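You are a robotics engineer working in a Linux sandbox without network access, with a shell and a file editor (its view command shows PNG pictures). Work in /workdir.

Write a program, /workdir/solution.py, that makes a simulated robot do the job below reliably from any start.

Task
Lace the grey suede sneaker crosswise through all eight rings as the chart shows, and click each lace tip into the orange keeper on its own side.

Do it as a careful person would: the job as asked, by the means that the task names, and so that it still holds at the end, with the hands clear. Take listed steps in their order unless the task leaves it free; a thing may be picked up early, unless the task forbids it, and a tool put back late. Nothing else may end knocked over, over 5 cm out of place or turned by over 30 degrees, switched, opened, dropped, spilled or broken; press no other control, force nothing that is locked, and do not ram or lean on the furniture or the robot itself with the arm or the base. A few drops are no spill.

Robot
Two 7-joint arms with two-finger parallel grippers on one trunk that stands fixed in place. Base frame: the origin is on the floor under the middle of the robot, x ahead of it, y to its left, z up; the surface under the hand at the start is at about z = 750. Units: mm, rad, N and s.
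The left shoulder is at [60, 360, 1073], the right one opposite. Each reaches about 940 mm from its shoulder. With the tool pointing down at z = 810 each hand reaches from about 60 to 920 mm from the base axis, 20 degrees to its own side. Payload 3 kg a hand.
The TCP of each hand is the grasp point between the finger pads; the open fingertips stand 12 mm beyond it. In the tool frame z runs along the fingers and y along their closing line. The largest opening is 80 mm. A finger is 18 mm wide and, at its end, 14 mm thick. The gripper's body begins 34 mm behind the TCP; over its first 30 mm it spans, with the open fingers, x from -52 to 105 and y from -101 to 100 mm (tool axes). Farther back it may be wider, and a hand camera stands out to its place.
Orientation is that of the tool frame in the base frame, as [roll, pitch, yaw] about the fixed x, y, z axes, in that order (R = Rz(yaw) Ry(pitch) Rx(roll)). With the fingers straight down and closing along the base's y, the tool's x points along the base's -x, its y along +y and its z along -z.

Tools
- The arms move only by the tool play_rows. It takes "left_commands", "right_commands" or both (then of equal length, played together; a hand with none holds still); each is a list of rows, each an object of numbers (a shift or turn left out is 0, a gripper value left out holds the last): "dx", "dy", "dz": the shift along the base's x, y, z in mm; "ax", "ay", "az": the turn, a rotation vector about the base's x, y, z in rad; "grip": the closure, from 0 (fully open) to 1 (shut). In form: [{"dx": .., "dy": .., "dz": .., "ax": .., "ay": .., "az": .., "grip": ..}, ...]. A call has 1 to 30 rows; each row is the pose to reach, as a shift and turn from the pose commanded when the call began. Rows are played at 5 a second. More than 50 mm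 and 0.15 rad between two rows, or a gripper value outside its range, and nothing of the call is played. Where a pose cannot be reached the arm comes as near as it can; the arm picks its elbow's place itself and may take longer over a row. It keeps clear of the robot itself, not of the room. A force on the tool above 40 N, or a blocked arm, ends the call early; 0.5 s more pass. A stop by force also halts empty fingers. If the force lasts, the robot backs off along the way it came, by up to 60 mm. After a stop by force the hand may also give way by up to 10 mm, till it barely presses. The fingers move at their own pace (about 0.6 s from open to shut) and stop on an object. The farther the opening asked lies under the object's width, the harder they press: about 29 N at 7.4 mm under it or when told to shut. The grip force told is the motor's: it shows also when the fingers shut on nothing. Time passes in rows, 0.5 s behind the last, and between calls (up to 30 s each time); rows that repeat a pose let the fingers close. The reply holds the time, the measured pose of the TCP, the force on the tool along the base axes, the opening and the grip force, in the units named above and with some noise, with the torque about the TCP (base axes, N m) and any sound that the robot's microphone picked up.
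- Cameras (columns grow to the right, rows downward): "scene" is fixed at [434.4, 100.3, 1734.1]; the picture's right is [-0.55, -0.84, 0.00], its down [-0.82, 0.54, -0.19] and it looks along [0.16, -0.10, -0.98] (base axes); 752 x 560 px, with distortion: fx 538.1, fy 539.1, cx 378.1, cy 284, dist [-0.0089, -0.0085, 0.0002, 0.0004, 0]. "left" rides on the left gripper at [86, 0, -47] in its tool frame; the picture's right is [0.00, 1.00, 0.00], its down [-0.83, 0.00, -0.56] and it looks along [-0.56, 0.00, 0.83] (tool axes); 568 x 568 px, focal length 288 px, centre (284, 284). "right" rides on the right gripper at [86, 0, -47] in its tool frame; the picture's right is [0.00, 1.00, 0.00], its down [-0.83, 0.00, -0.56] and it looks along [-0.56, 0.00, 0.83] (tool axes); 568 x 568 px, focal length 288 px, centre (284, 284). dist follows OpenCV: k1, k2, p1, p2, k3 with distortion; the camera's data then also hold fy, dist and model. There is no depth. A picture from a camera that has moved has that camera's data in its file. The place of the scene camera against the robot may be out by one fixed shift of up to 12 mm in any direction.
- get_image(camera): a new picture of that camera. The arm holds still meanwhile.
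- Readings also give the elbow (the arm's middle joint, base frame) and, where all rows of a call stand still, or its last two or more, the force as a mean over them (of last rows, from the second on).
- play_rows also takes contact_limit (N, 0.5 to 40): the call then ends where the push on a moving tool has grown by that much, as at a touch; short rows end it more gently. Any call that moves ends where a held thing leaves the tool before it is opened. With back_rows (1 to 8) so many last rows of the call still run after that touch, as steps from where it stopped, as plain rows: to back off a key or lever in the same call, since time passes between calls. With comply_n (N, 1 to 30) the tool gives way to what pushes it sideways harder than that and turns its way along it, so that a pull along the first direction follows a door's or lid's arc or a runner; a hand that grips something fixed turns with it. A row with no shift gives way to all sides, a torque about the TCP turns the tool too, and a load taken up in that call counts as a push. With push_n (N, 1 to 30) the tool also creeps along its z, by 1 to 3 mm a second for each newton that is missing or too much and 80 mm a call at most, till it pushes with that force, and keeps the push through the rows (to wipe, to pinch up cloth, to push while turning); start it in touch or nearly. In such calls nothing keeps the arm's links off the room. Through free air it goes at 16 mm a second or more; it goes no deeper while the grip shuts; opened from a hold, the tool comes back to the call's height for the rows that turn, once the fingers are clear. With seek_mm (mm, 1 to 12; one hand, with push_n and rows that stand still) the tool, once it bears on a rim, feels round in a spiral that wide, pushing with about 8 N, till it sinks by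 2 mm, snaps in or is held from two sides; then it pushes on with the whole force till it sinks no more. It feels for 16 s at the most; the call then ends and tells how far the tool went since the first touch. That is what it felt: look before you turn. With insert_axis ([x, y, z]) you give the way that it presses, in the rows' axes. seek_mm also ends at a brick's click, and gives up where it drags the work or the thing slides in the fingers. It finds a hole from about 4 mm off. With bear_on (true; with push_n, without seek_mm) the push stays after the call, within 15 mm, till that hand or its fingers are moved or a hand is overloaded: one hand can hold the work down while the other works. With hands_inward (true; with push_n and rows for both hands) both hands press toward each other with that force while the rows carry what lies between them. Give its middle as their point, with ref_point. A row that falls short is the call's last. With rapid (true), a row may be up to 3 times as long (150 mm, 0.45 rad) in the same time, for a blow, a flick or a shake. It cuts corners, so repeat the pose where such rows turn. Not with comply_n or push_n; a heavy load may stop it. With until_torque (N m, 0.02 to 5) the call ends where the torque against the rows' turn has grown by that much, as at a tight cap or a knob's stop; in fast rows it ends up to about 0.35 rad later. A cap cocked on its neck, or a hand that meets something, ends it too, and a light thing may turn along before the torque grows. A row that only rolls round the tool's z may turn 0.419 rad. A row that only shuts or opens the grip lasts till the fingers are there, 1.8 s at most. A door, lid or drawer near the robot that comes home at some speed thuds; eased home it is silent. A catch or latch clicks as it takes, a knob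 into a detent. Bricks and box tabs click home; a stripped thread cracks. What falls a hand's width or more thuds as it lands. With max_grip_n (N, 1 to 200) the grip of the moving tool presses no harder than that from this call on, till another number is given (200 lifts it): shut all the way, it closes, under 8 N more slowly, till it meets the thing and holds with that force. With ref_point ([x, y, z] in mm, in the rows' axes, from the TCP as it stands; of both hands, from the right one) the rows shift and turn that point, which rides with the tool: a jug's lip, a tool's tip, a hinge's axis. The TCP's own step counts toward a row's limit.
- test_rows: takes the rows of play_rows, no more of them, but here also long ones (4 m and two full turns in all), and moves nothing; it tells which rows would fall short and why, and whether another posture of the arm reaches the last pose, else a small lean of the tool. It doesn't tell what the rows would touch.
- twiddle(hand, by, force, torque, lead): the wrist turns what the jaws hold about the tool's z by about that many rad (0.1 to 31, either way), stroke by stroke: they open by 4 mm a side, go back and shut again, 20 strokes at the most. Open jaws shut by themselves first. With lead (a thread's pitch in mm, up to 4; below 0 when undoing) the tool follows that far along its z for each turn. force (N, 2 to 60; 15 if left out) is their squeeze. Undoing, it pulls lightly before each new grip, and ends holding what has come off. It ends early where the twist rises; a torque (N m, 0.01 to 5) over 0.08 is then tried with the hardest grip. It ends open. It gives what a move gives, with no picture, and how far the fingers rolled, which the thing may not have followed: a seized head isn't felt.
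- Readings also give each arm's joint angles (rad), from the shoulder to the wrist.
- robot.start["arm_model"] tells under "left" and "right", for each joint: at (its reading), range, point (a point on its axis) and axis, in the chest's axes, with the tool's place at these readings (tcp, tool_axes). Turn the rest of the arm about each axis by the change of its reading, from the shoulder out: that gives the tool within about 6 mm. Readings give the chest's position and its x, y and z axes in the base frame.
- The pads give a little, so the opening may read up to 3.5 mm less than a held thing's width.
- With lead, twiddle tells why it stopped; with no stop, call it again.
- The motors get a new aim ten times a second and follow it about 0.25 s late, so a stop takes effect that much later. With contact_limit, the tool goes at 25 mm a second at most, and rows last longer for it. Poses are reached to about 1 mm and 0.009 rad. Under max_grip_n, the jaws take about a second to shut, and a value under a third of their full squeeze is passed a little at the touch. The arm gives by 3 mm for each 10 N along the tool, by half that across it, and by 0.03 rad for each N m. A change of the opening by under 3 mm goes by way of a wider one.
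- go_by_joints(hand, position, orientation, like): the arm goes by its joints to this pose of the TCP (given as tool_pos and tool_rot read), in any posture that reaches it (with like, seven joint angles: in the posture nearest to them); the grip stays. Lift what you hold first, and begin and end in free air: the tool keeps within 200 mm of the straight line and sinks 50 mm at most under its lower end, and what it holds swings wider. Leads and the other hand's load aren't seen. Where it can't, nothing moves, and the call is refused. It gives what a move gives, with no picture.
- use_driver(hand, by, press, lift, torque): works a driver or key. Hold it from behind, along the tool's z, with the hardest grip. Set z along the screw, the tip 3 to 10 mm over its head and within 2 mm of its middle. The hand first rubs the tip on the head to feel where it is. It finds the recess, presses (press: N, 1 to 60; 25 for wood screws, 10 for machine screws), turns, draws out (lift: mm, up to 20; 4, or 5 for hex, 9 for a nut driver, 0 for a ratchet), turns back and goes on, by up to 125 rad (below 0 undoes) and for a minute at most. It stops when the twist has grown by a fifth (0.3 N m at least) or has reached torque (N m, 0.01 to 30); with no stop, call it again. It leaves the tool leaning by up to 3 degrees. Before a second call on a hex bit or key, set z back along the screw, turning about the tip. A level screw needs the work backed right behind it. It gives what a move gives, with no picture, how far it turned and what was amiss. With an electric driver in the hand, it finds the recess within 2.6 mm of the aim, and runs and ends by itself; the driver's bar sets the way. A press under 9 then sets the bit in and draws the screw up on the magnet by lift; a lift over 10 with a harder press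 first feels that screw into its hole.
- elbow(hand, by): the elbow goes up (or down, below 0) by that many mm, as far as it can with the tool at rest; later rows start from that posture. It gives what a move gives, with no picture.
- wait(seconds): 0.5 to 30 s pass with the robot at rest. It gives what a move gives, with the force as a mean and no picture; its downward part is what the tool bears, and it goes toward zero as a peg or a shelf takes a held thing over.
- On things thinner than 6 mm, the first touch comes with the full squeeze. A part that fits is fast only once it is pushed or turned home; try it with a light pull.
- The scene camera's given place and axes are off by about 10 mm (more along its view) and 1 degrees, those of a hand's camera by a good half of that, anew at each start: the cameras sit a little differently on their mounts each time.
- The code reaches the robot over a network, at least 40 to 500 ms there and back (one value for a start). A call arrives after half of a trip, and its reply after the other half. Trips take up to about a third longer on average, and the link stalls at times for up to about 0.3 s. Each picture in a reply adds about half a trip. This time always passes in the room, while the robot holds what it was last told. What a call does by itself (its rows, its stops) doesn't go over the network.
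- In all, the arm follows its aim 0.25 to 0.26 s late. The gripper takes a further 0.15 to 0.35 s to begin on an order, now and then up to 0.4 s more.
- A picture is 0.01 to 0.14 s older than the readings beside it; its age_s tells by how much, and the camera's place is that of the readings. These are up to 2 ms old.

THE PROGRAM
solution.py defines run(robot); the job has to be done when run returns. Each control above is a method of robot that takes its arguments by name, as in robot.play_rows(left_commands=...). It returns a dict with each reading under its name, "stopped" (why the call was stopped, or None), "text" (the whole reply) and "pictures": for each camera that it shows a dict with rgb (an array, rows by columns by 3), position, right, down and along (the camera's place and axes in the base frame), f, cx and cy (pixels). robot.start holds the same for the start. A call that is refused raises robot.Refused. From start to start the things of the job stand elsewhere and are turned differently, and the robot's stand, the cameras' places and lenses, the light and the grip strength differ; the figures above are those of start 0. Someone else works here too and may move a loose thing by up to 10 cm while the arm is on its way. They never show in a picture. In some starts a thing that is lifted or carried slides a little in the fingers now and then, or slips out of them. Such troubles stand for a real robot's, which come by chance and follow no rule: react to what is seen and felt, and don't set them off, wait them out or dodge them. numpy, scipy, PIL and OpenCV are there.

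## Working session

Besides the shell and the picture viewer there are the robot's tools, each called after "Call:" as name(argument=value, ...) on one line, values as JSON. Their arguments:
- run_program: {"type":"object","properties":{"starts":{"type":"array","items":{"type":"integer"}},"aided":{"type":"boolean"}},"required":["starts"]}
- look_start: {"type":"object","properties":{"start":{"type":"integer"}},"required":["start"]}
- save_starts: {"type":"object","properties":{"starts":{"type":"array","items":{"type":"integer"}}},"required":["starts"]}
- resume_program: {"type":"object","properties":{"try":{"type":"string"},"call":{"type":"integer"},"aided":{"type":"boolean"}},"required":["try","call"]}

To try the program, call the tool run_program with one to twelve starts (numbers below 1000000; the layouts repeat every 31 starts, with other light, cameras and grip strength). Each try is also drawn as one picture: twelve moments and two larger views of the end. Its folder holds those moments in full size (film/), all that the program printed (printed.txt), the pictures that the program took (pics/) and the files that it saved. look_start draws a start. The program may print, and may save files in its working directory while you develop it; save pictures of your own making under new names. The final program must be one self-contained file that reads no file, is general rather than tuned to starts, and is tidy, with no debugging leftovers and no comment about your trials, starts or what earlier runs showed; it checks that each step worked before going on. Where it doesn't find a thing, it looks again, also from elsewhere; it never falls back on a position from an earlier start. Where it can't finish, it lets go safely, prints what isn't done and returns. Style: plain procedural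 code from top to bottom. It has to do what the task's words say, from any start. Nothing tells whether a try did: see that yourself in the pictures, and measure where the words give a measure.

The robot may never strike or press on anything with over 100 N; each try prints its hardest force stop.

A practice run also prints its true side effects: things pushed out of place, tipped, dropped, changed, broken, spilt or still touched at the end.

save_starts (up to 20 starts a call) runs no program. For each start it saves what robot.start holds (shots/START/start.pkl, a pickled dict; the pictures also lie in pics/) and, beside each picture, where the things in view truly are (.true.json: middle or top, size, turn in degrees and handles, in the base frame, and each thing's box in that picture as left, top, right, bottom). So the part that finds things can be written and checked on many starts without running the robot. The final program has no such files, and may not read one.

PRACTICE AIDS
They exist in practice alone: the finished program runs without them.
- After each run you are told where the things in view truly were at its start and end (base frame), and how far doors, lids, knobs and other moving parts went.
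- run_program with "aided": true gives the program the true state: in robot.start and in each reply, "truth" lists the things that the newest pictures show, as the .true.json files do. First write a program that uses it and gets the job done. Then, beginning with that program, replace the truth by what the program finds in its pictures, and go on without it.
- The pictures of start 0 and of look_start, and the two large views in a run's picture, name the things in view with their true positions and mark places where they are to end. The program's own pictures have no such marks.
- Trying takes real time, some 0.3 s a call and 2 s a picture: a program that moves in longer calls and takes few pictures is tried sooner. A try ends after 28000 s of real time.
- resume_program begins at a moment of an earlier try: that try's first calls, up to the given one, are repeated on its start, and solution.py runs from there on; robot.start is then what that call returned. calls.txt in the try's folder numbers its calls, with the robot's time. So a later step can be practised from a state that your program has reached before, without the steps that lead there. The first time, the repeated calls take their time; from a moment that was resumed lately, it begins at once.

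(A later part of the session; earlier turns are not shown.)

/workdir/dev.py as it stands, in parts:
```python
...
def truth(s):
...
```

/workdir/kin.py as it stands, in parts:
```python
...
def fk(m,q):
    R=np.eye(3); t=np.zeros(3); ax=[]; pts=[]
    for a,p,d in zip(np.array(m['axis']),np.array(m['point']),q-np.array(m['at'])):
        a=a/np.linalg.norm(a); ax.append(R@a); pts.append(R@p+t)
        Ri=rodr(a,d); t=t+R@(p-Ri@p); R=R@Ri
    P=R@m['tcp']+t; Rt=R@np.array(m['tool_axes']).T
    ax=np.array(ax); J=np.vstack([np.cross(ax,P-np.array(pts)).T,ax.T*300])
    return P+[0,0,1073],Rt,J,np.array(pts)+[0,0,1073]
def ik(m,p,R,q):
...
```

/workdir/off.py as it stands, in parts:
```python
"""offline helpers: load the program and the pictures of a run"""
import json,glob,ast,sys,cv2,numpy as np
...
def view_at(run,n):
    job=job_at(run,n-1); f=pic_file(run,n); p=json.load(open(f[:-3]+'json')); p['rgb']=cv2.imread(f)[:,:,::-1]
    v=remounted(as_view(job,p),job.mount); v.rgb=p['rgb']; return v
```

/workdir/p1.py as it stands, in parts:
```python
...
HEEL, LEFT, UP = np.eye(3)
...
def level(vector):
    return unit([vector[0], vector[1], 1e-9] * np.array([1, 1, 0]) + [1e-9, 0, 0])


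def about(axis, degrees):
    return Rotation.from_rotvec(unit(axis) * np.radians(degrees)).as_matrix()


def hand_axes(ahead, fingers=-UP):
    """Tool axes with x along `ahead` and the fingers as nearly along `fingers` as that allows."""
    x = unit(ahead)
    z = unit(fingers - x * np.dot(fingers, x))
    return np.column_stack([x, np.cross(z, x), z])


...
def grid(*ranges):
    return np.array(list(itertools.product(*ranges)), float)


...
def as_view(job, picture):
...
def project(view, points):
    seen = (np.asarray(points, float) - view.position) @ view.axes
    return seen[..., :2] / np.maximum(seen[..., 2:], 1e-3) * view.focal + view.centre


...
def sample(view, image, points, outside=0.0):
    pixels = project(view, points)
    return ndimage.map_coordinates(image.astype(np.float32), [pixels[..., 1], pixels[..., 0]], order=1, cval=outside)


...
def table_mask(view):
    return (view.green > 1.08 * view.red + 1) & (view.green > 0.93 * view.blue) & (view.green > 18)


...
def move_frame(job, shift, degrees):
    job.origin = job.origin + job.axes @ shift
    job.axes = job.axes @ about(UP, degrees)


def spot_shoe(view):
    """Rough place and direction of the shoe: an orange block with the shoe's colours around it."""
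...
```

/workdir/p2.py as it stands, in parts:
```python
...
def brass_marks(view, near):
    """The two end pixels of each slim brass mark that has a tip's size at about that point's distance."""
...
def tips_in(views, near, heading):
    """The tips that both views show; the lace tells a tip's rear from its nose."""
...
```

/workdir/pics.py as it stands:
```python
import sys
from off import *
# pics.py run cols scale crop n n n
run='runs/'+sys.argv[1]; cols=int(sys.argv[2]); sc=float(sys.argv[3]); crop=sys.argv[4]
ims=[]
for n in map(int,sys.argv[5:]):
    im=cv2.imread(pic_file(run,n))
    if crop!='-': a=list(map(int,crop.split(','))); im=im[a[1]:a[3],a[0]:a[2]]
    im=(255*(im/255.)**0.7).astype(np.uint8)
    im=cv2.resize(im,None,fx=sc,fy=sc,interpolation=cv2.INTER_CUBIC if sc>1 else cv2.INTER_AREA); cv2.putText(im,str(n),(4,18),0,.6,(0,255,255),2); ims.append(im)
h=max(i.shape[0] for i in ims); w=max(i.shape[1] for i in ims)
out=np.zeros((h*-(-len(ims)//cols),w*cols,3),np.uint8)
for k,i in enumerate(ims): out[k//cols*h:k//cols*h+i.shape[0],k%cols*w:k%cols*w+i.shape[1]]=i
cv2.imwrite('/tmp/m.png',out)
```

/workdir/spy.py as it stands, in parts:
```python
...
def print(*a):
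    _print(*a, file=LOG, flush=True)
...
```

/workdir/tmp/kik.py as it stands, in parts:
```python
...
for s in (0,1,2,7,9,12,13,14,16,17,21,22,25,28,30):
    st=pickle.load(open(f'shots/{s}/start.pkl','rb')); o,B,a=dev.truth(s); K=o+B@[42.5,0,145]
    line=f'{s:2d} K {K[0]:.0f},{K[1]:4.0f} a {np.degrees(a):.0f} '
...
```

View /tmp/m.png

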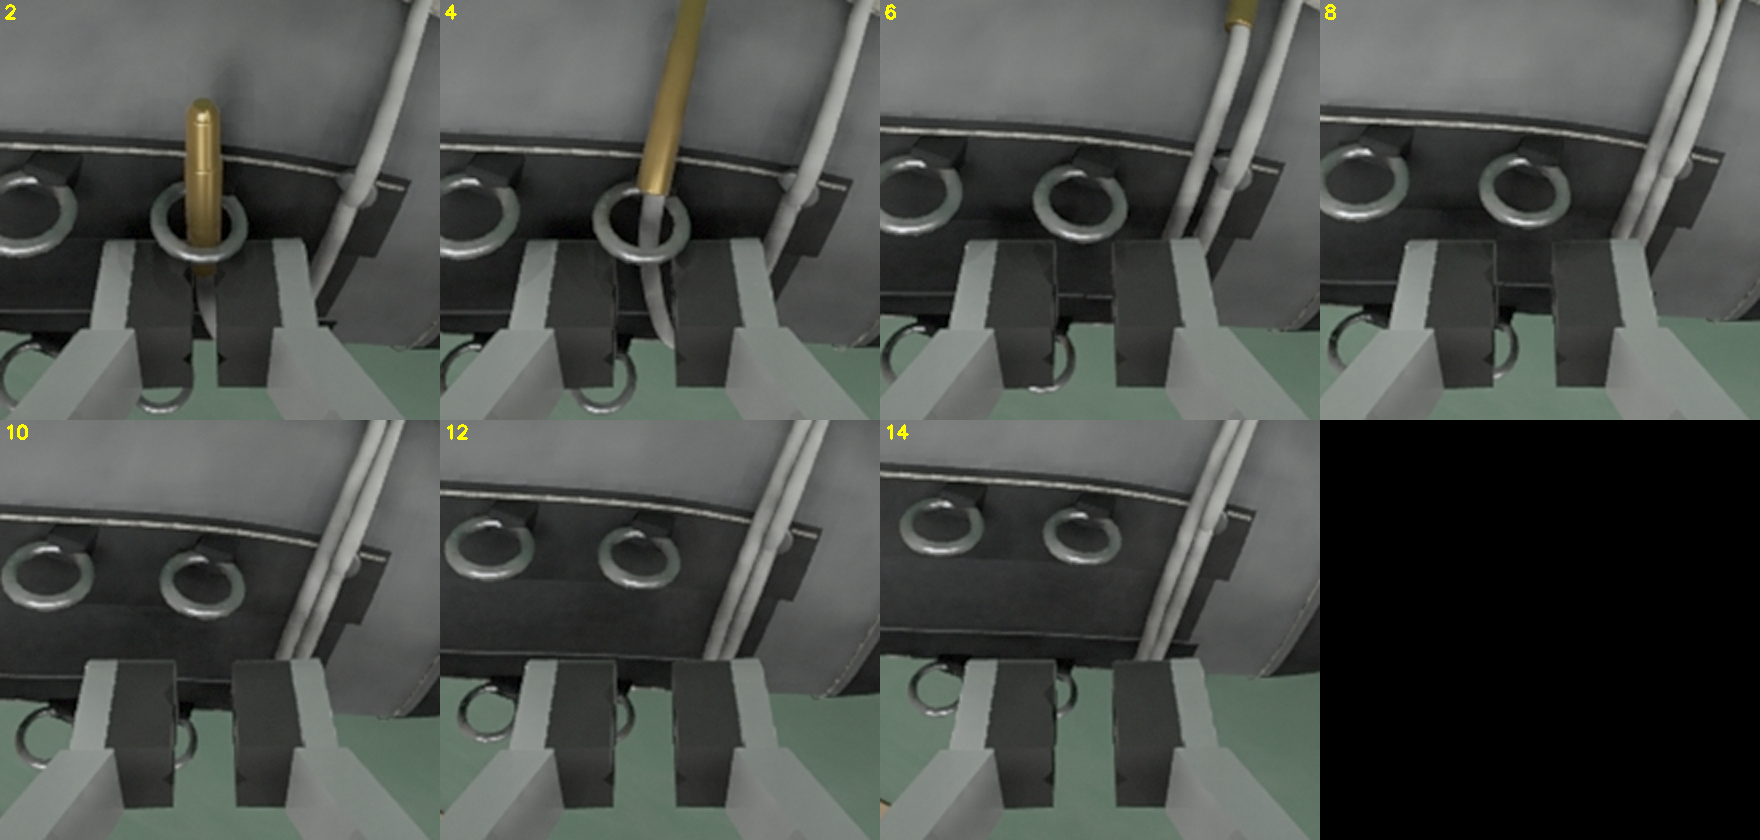

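```bash
cd /workdir; cat dev.py | head -30; python3 - <<'E'
import pickle
from off import *
import dev
U=np.arange(-330,261,3); V=np.arange(-420,421,3); tiles=[]
for s in range(31):
    st=pickle.load(open(f'shots/{s}/start.pkl','rb'))
    job=SimpleNamespace(origin=750*UP,axes=np.eye(3))
    move_frame(job,*spot_shoe(as_view(job,st['pictures']['scene'])))
    v=as_view(job,st['pictures']['scene']); P=grid(U,V,(0,))
    im=np.dstack([sample(v,c,P).reshape(len(U),len(V)) for c in (v.blue,v.green,v.red)])[::-1,::-1]
    im=np.ascontiguousarray((255*(im/255)**.7).astype(np.uint8))
    c=(int(420/3),int((260+25)/3))
    for sd in (1,-1): cv2.circle(im,(c[0]+sd*9,c[1]),int(300/3),(0,0,255),1)
    cv2.putText(im,str(s),(4,16),0,.5,(0,255,255),2); tiles.append(im)
tiles+= [tiles[0]*0]*5
cv2.imwrite('/tmp/m.png',np.vstack([np.hstack(tiles[i:i+6]) for i in range(0,36,6)]))
E
```

```text
import pickle,json,numpy as np
def truth(s):
    t=sum((json.load(open(f'shots/{s}/pics/000_{c}.true.json'))['things'] for c in('scene','left','right')),[])
    sh=[x for x in t if 'sneaker' in x['name']]
    if sh: c=np.array(sh[0]['centre'][:2]); a=np.radians(sh[0]['yaw']+90)
    else:
        tp=[x for x in t if 'tip' in x['name']][:2]; a=np.radians(tp[0]['yaw']+90)
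        c=np.mean([x['centre'][:2] for x in tp],0)+97*np.array([np.cos(a),np.sin(a)])
    B=np.array([[np.cos(a),-np.sin(a),0],[np.sin(a),np.cos(a),0],[0,0,1]])
    return np.array([*c,750.]),B,a
```

View /tmp/m.png

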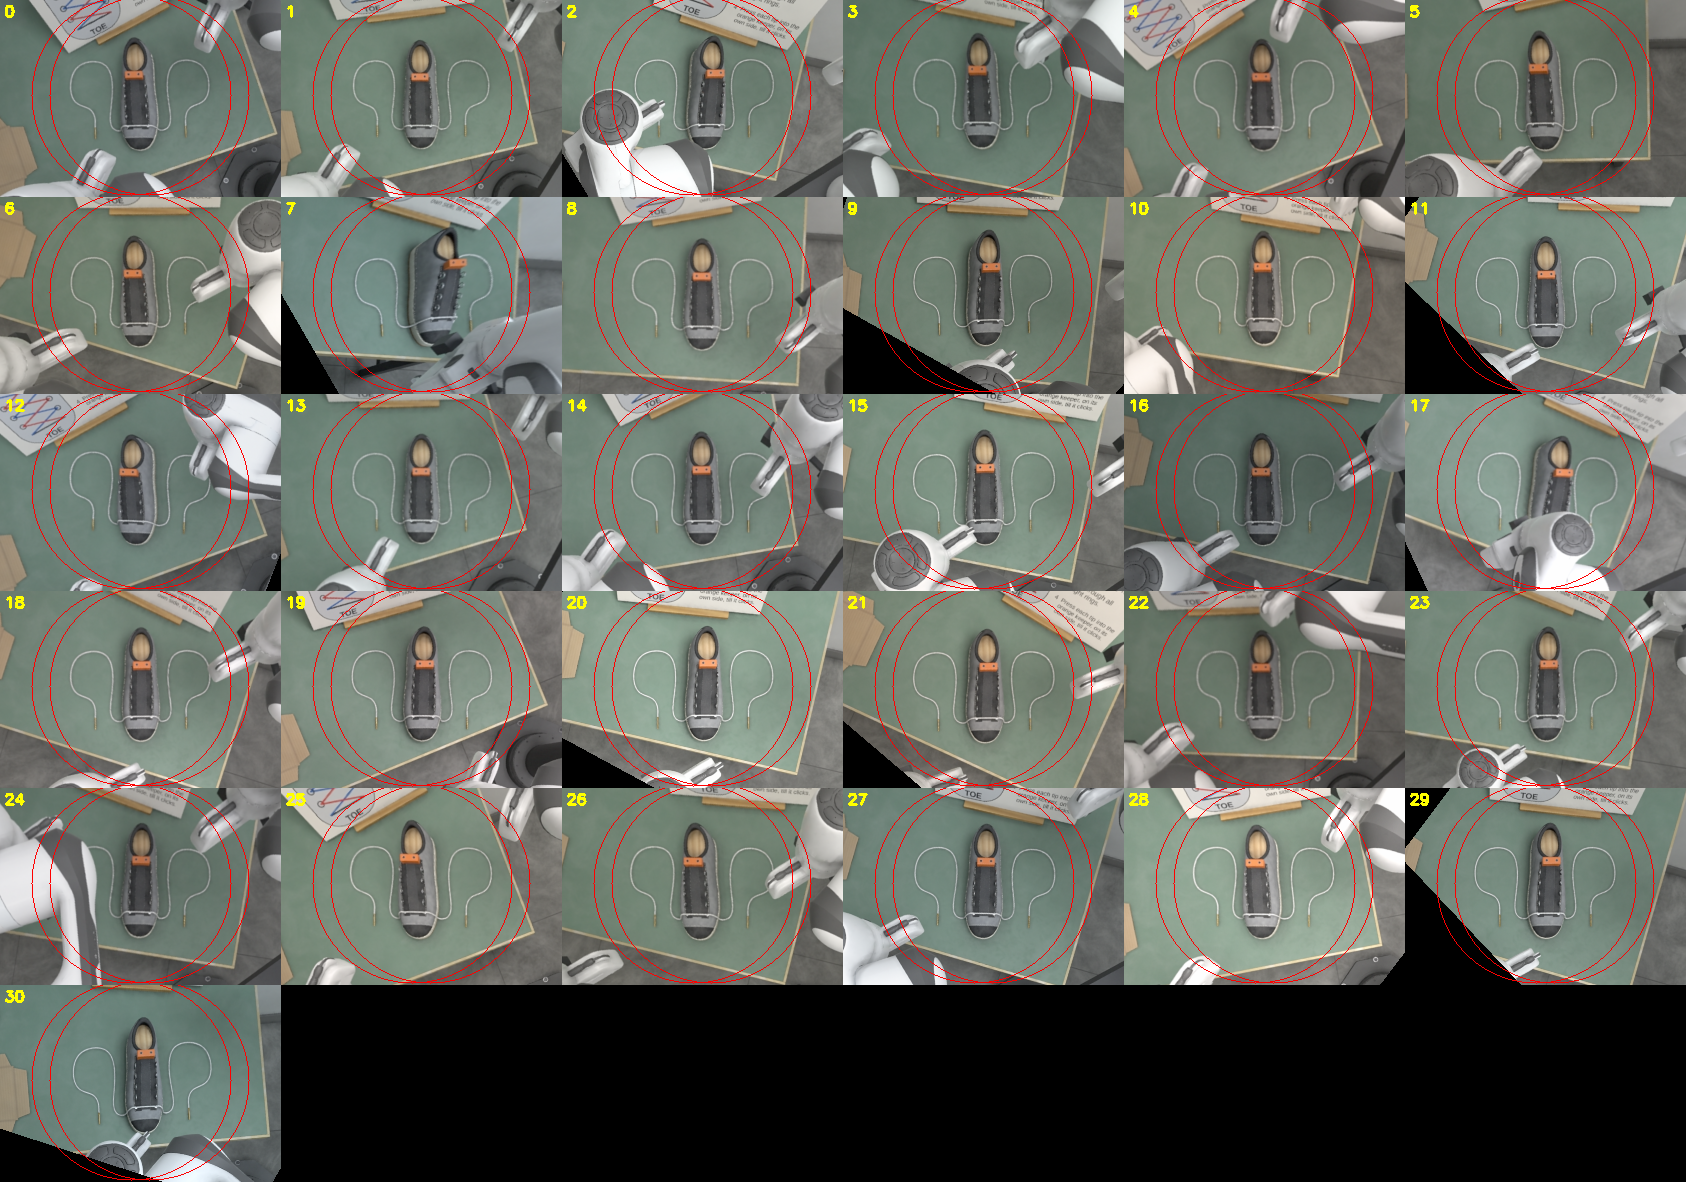

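```bash
cd /workdir; cat kin.py; python3 -c "
import pickle
st=pickle.load(open('shots/0/start.pkl','rb')); print(st['arm_model']['left']['range'], st.keys())"
```

```text
import numpy as np
from scipy.spatial.transform import Rotation
def rodr(a,t):
    K=np.array([[0,-a[2],a[1]],[a[2],0,-a[0]],[-a[1],a[0],0]]); return np.eye(3)+np.sin(t)*K+(1-np.cos(t))*K@K
def fk(m,q):
    R=np.eye(3); t=np.zeros(3); ax=[]; pts=[]
    for a,p,d in zip(np.array(m['axis']),np.array(m['point']),q-np.array(m['at'])):
        a=a/np.linalg.norm(a); ax.append(R@a); pts.append(R@p+t)
        Ri=rodr(a,d); t=t+R@(p-Ri@p); R=R@Ri
    P=R@m['tcp']+t; Rt=R@np.array(m['tool_axes']).T
    ax=np.array(ax); J=np.vstack([np.cross(ax,P-np.array(pts)).T,ax.T*300])
    return P+[0,0,1073],Rt,J,np.array(pts)+[0,0,1073]
def ik(m,p,R,q):
    lo,hi=np.array(m['range']).T; q=np.clip(np.array(q,float),lo+.03,hi-.03)
    for i in range(80):
        P,Rt,J,_=fk(m,q); e=np.r_[p-P,300*Rotation.from_matrix(R@Rt.T).as_rotvec()]
        n=np.linalg.norm(e)
        if n<0.5: break
        e*=min(1,80/n); act=np.ones(7)
        for _ in range(2):
            Ja=J*act; dq=Ja.T@np.linalg.solve(Ja@Ja.T+100*np.eye(6),e)
            bad=((q+dq<lo+.03)|(q+dq>hi-.03))
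            if not bad.any(): break
            act[bad]=0
        q=np.clip(q+dq,lo+.03,hi-.03)
    return q,n
[[-2.86234, 2.86234], [-1.72788, 1.72788], [-2.86234, 2.86234], [0.10472, 3.03687], [-2.86234, 2.86234], [-0.57596, 3.12414], [-3.64774, 2.07694]] dict_keys(['stopped', 'text', 'clock', 'left_tool_pos', 'left_tool_rot', 'left_force', 'left_moment', 'left_grip_width', 'left_gripper_force', 'left_joint angles', 'left_elbow', 'right_tool_pos', 'right_tool_rot', 'right_force', 'right_moment', 'right_grip_width', 'right_gripper_force', 'right_joint angles', 'right_elbow', 'chest position', 'chest axes', 'pictures', 'arm_model'])
```

```bash
cd /workdir; cat > /tmp/az.py <<'E'
import pickle,sys
sys.path.insert(0,'/workdir')
from off import *
import kin,dev
for s in (0,4,12,13,7,21,17,9,30,22):
    st=pickle.load(open(f'shots/{s}/start.pkl','rb'))
    o,B,a=dev.truth(s)
    job=SimpleNamespace(origin=750*UP,axes=np.eye(3)); move_frame(job,*spot_shoe(as_view(job,st['pictures']['scene']))); o,B=job.origin,job.axes
    hand='right' if s in(7,8,13,25) else 'left'; m=st['arm_model'][hand]; sh=np.array(m['point'][0])+[0,0,1073]
    rad=level(o-sh); lo,hi=np.array(m['range']).T
    out=[]
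    for turn in (-90,-65,-45,-25,0,25,45,65,90):
        d=about(UP,turn)@rad; R1=hand_axes(UP,d)@about([0,1,0],-15); P1=o+[0,0,146]
        R0=hand_axes(-d); P0=o+[0,0,250]
        q=np.array(st[hand+'_joint angles']); p,R,_,_=kin.fk(m,q)
        for (Pa,Ra,Pb,Rb) in ((p,R,P0,hand_axes(d)),(P0,hand_axes(d),P1,R1)):
            rv=Rotation.from_matrix(Rb@Ra.T).as_rotvec()
            for t in np.linspace(0,1,14): q,n=kin.ik(m,Pa+t*(Pb-Pa),Rotation.from_rotvec(t*rv).as_matrix()@Ra,q)
        out.append('%4.0f:%s'%(np.degrees(np.arctan2((B.T@d)[1],(B.T@d)[0])),'%.2f'%min((q-lo).min(),(hi-q).min()) if n<1 else ' -- '))
    print(s,hand[0],'%.0f'%np.linalg.norm((o-sh)[:2]),' '.join(out))
E
python3 /tmp/az.py
```

```text
0 l 733  -61:0.52  -36:0.87  -16:0.68    4:0.08   29: --    54: --    74:1.01   94:0.90  119:0.61
4 l 743  -66:0.49  -41:0.71  -21:0.64   -1:0.13   24: --    49: --    69:0.99   89:0.88  114:0.56
12 l 807  -70: --   -45: --   -25:0.32   -5:0.24   20: --    45:0.03   65:0.48   85: --   110: -- 
13 r 596  -19:1.03    6:0.96   26:0.79   46:0.42   71: --    96:0.04  116:0.74  136:0.96  161:0.97
7 r 631  -33:0.93   -8:1.08   12:0.92   32:0.47   57: --    82:0.06  102:0.75  122:1.08  147:0.86
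21 l 787  -96: --   -71:0.58  -51:0.25  -31:0.04   -6: --    19: --    39:0.84   59:0.72   84: -- 
17 l 743 -113:0.40  -88:0.71  -68:0.71  -48:0.05  -23: --     2:0.05   22: --    42:0.87   67:0.55
9 l 783  -76: --   -51:0.60  -31:0.28  -11:0.16   14: --    39:0.04   59:0.85   79:0.74  104: -- 
30 l 720  -67:0.60  -42:0.79  -22:0.81   -2:0.06   23: --    48:0.03   68:1.04   88:0.93  113:0.67
22 l 712  -84:0.60  -59:0.93  -39:0.70  -19:0.04    6: --    31:0.03   51:1.00   71:0.96   96:0.70
```

```bash
cd /workdir; python3 pics.py 012_start21 4 0.8 - 167 169 171 173; python3 - <<'E'
from off import *
for a,b in ((167,169),(173,175)):
    vs=[view_at('runs/012_start21',n) for n in(a,b)]
    print([[m.round().tolist() for m in brass_marks(v,np.array([-141,117,2.]))] for v in vs],[(t.nose,t.rear,t.length) for t in tips_in(vs,np.array([-141,117,2.]),LEFT)])
E
```

```text
[[[[324.0, 260.0], [295.0, 293.0]], [[94.0, 311.0], [72.0, 332.0]], [[66.0, 339.0], [26.0, 380.0]]], [[[211.0, 254.0], [190.0, 289.0]]]] [(array([-143.8,  105.9,    3.5]), array([-131.9,  139.9,    3. ]), np.float64(25.439956050352883))]
[[[[345.0, 183.0], [338.0, 238.0]], [[567.0, 271.0], [455.0, 291.0]]], [[[209.0, 181.0], [219.0, 250.0]]]] []
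```

View /tmp/m.png

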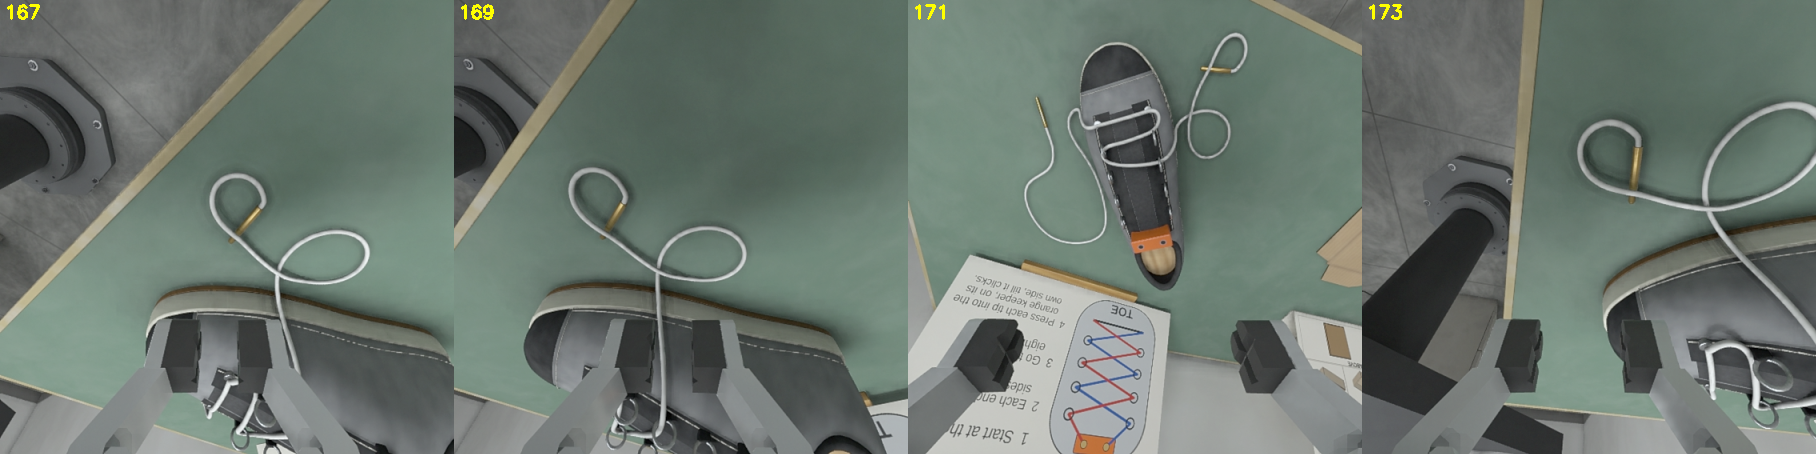

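```bash
cd /workdir; python3 - <<'E'
from off import *
import pickle
for run,n,p in (('012_start21',397,(-88,-55,40)),('012_start21',399,(-88,-55,40)),('012_start21',148,(-55,-46,68)),('012_start9',45,(-127,-55,19)),('012_start9',47,(-127,-55,19)),('012_start9',51,(-127,-55,19))):
    v=view_at('runs/'+run,n); c=project(v,np.array(p,float)).round().astype(int)
    W=v.rgb[c[1]-8:c[1]+9,c[0]-8:c[0]+9].reshape(-1,3).astype(float); k=np.argsort(W[:,2]/(W[:,:2].mean(1)+1))
    t=v.rgb[table_mask(v)]
    print(run,n,W[k[:8]].mean(0),W[k[20:40]].mean(0),'table',np.median(t,0))
r=[]
for s in range(31):
    st=pickle.load(open(f'shots/{s}/start.pkl','rb')); job=SimpleNamespace(origin=750*UP,axes=np.eye(3))
    for c in('left','right'):
        v=as_view(job,st['pictures'][c]); m=table_mask(v)
        if m.mean()>.05:
            R,G,B=v.red[m],v.green[m],v.blue[m]; r.append((np.median(R/G),np.median(B/G),np.percentile(B/(R+G)*2,1)))
np.set_printoptions(precision=2); print(np.min(r,0),np.max(r,0))
E
```

```text
012_start21 397 [63.4 63.9 28.6] [63.1 64.1 30. ] table [ 88. 112.  97.]
012_start21 399 [60.  63.2 29.5] [59.6 63.  31.4] table [ 87. 110.  96.]
012_start21 148 [76.1 69.4 31.6] [74.2 68.5 31.9] table [ 78. 101.  87.]
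012_start9 45 [42.8 39.2 15.5] [43.3 39.  16.9] table [57. 72. 60.]
012_start9 47 [51.8 48.9 20.8] [55.  50.9 25.1] table [66. 82. 69.]
012_start9 51 [45.4 40.6 17.6] [46.1 41.8 22.6] table [64. 81. 68.]
[0.75 0.79 0.81] [0.88 0.97 1.02]
```

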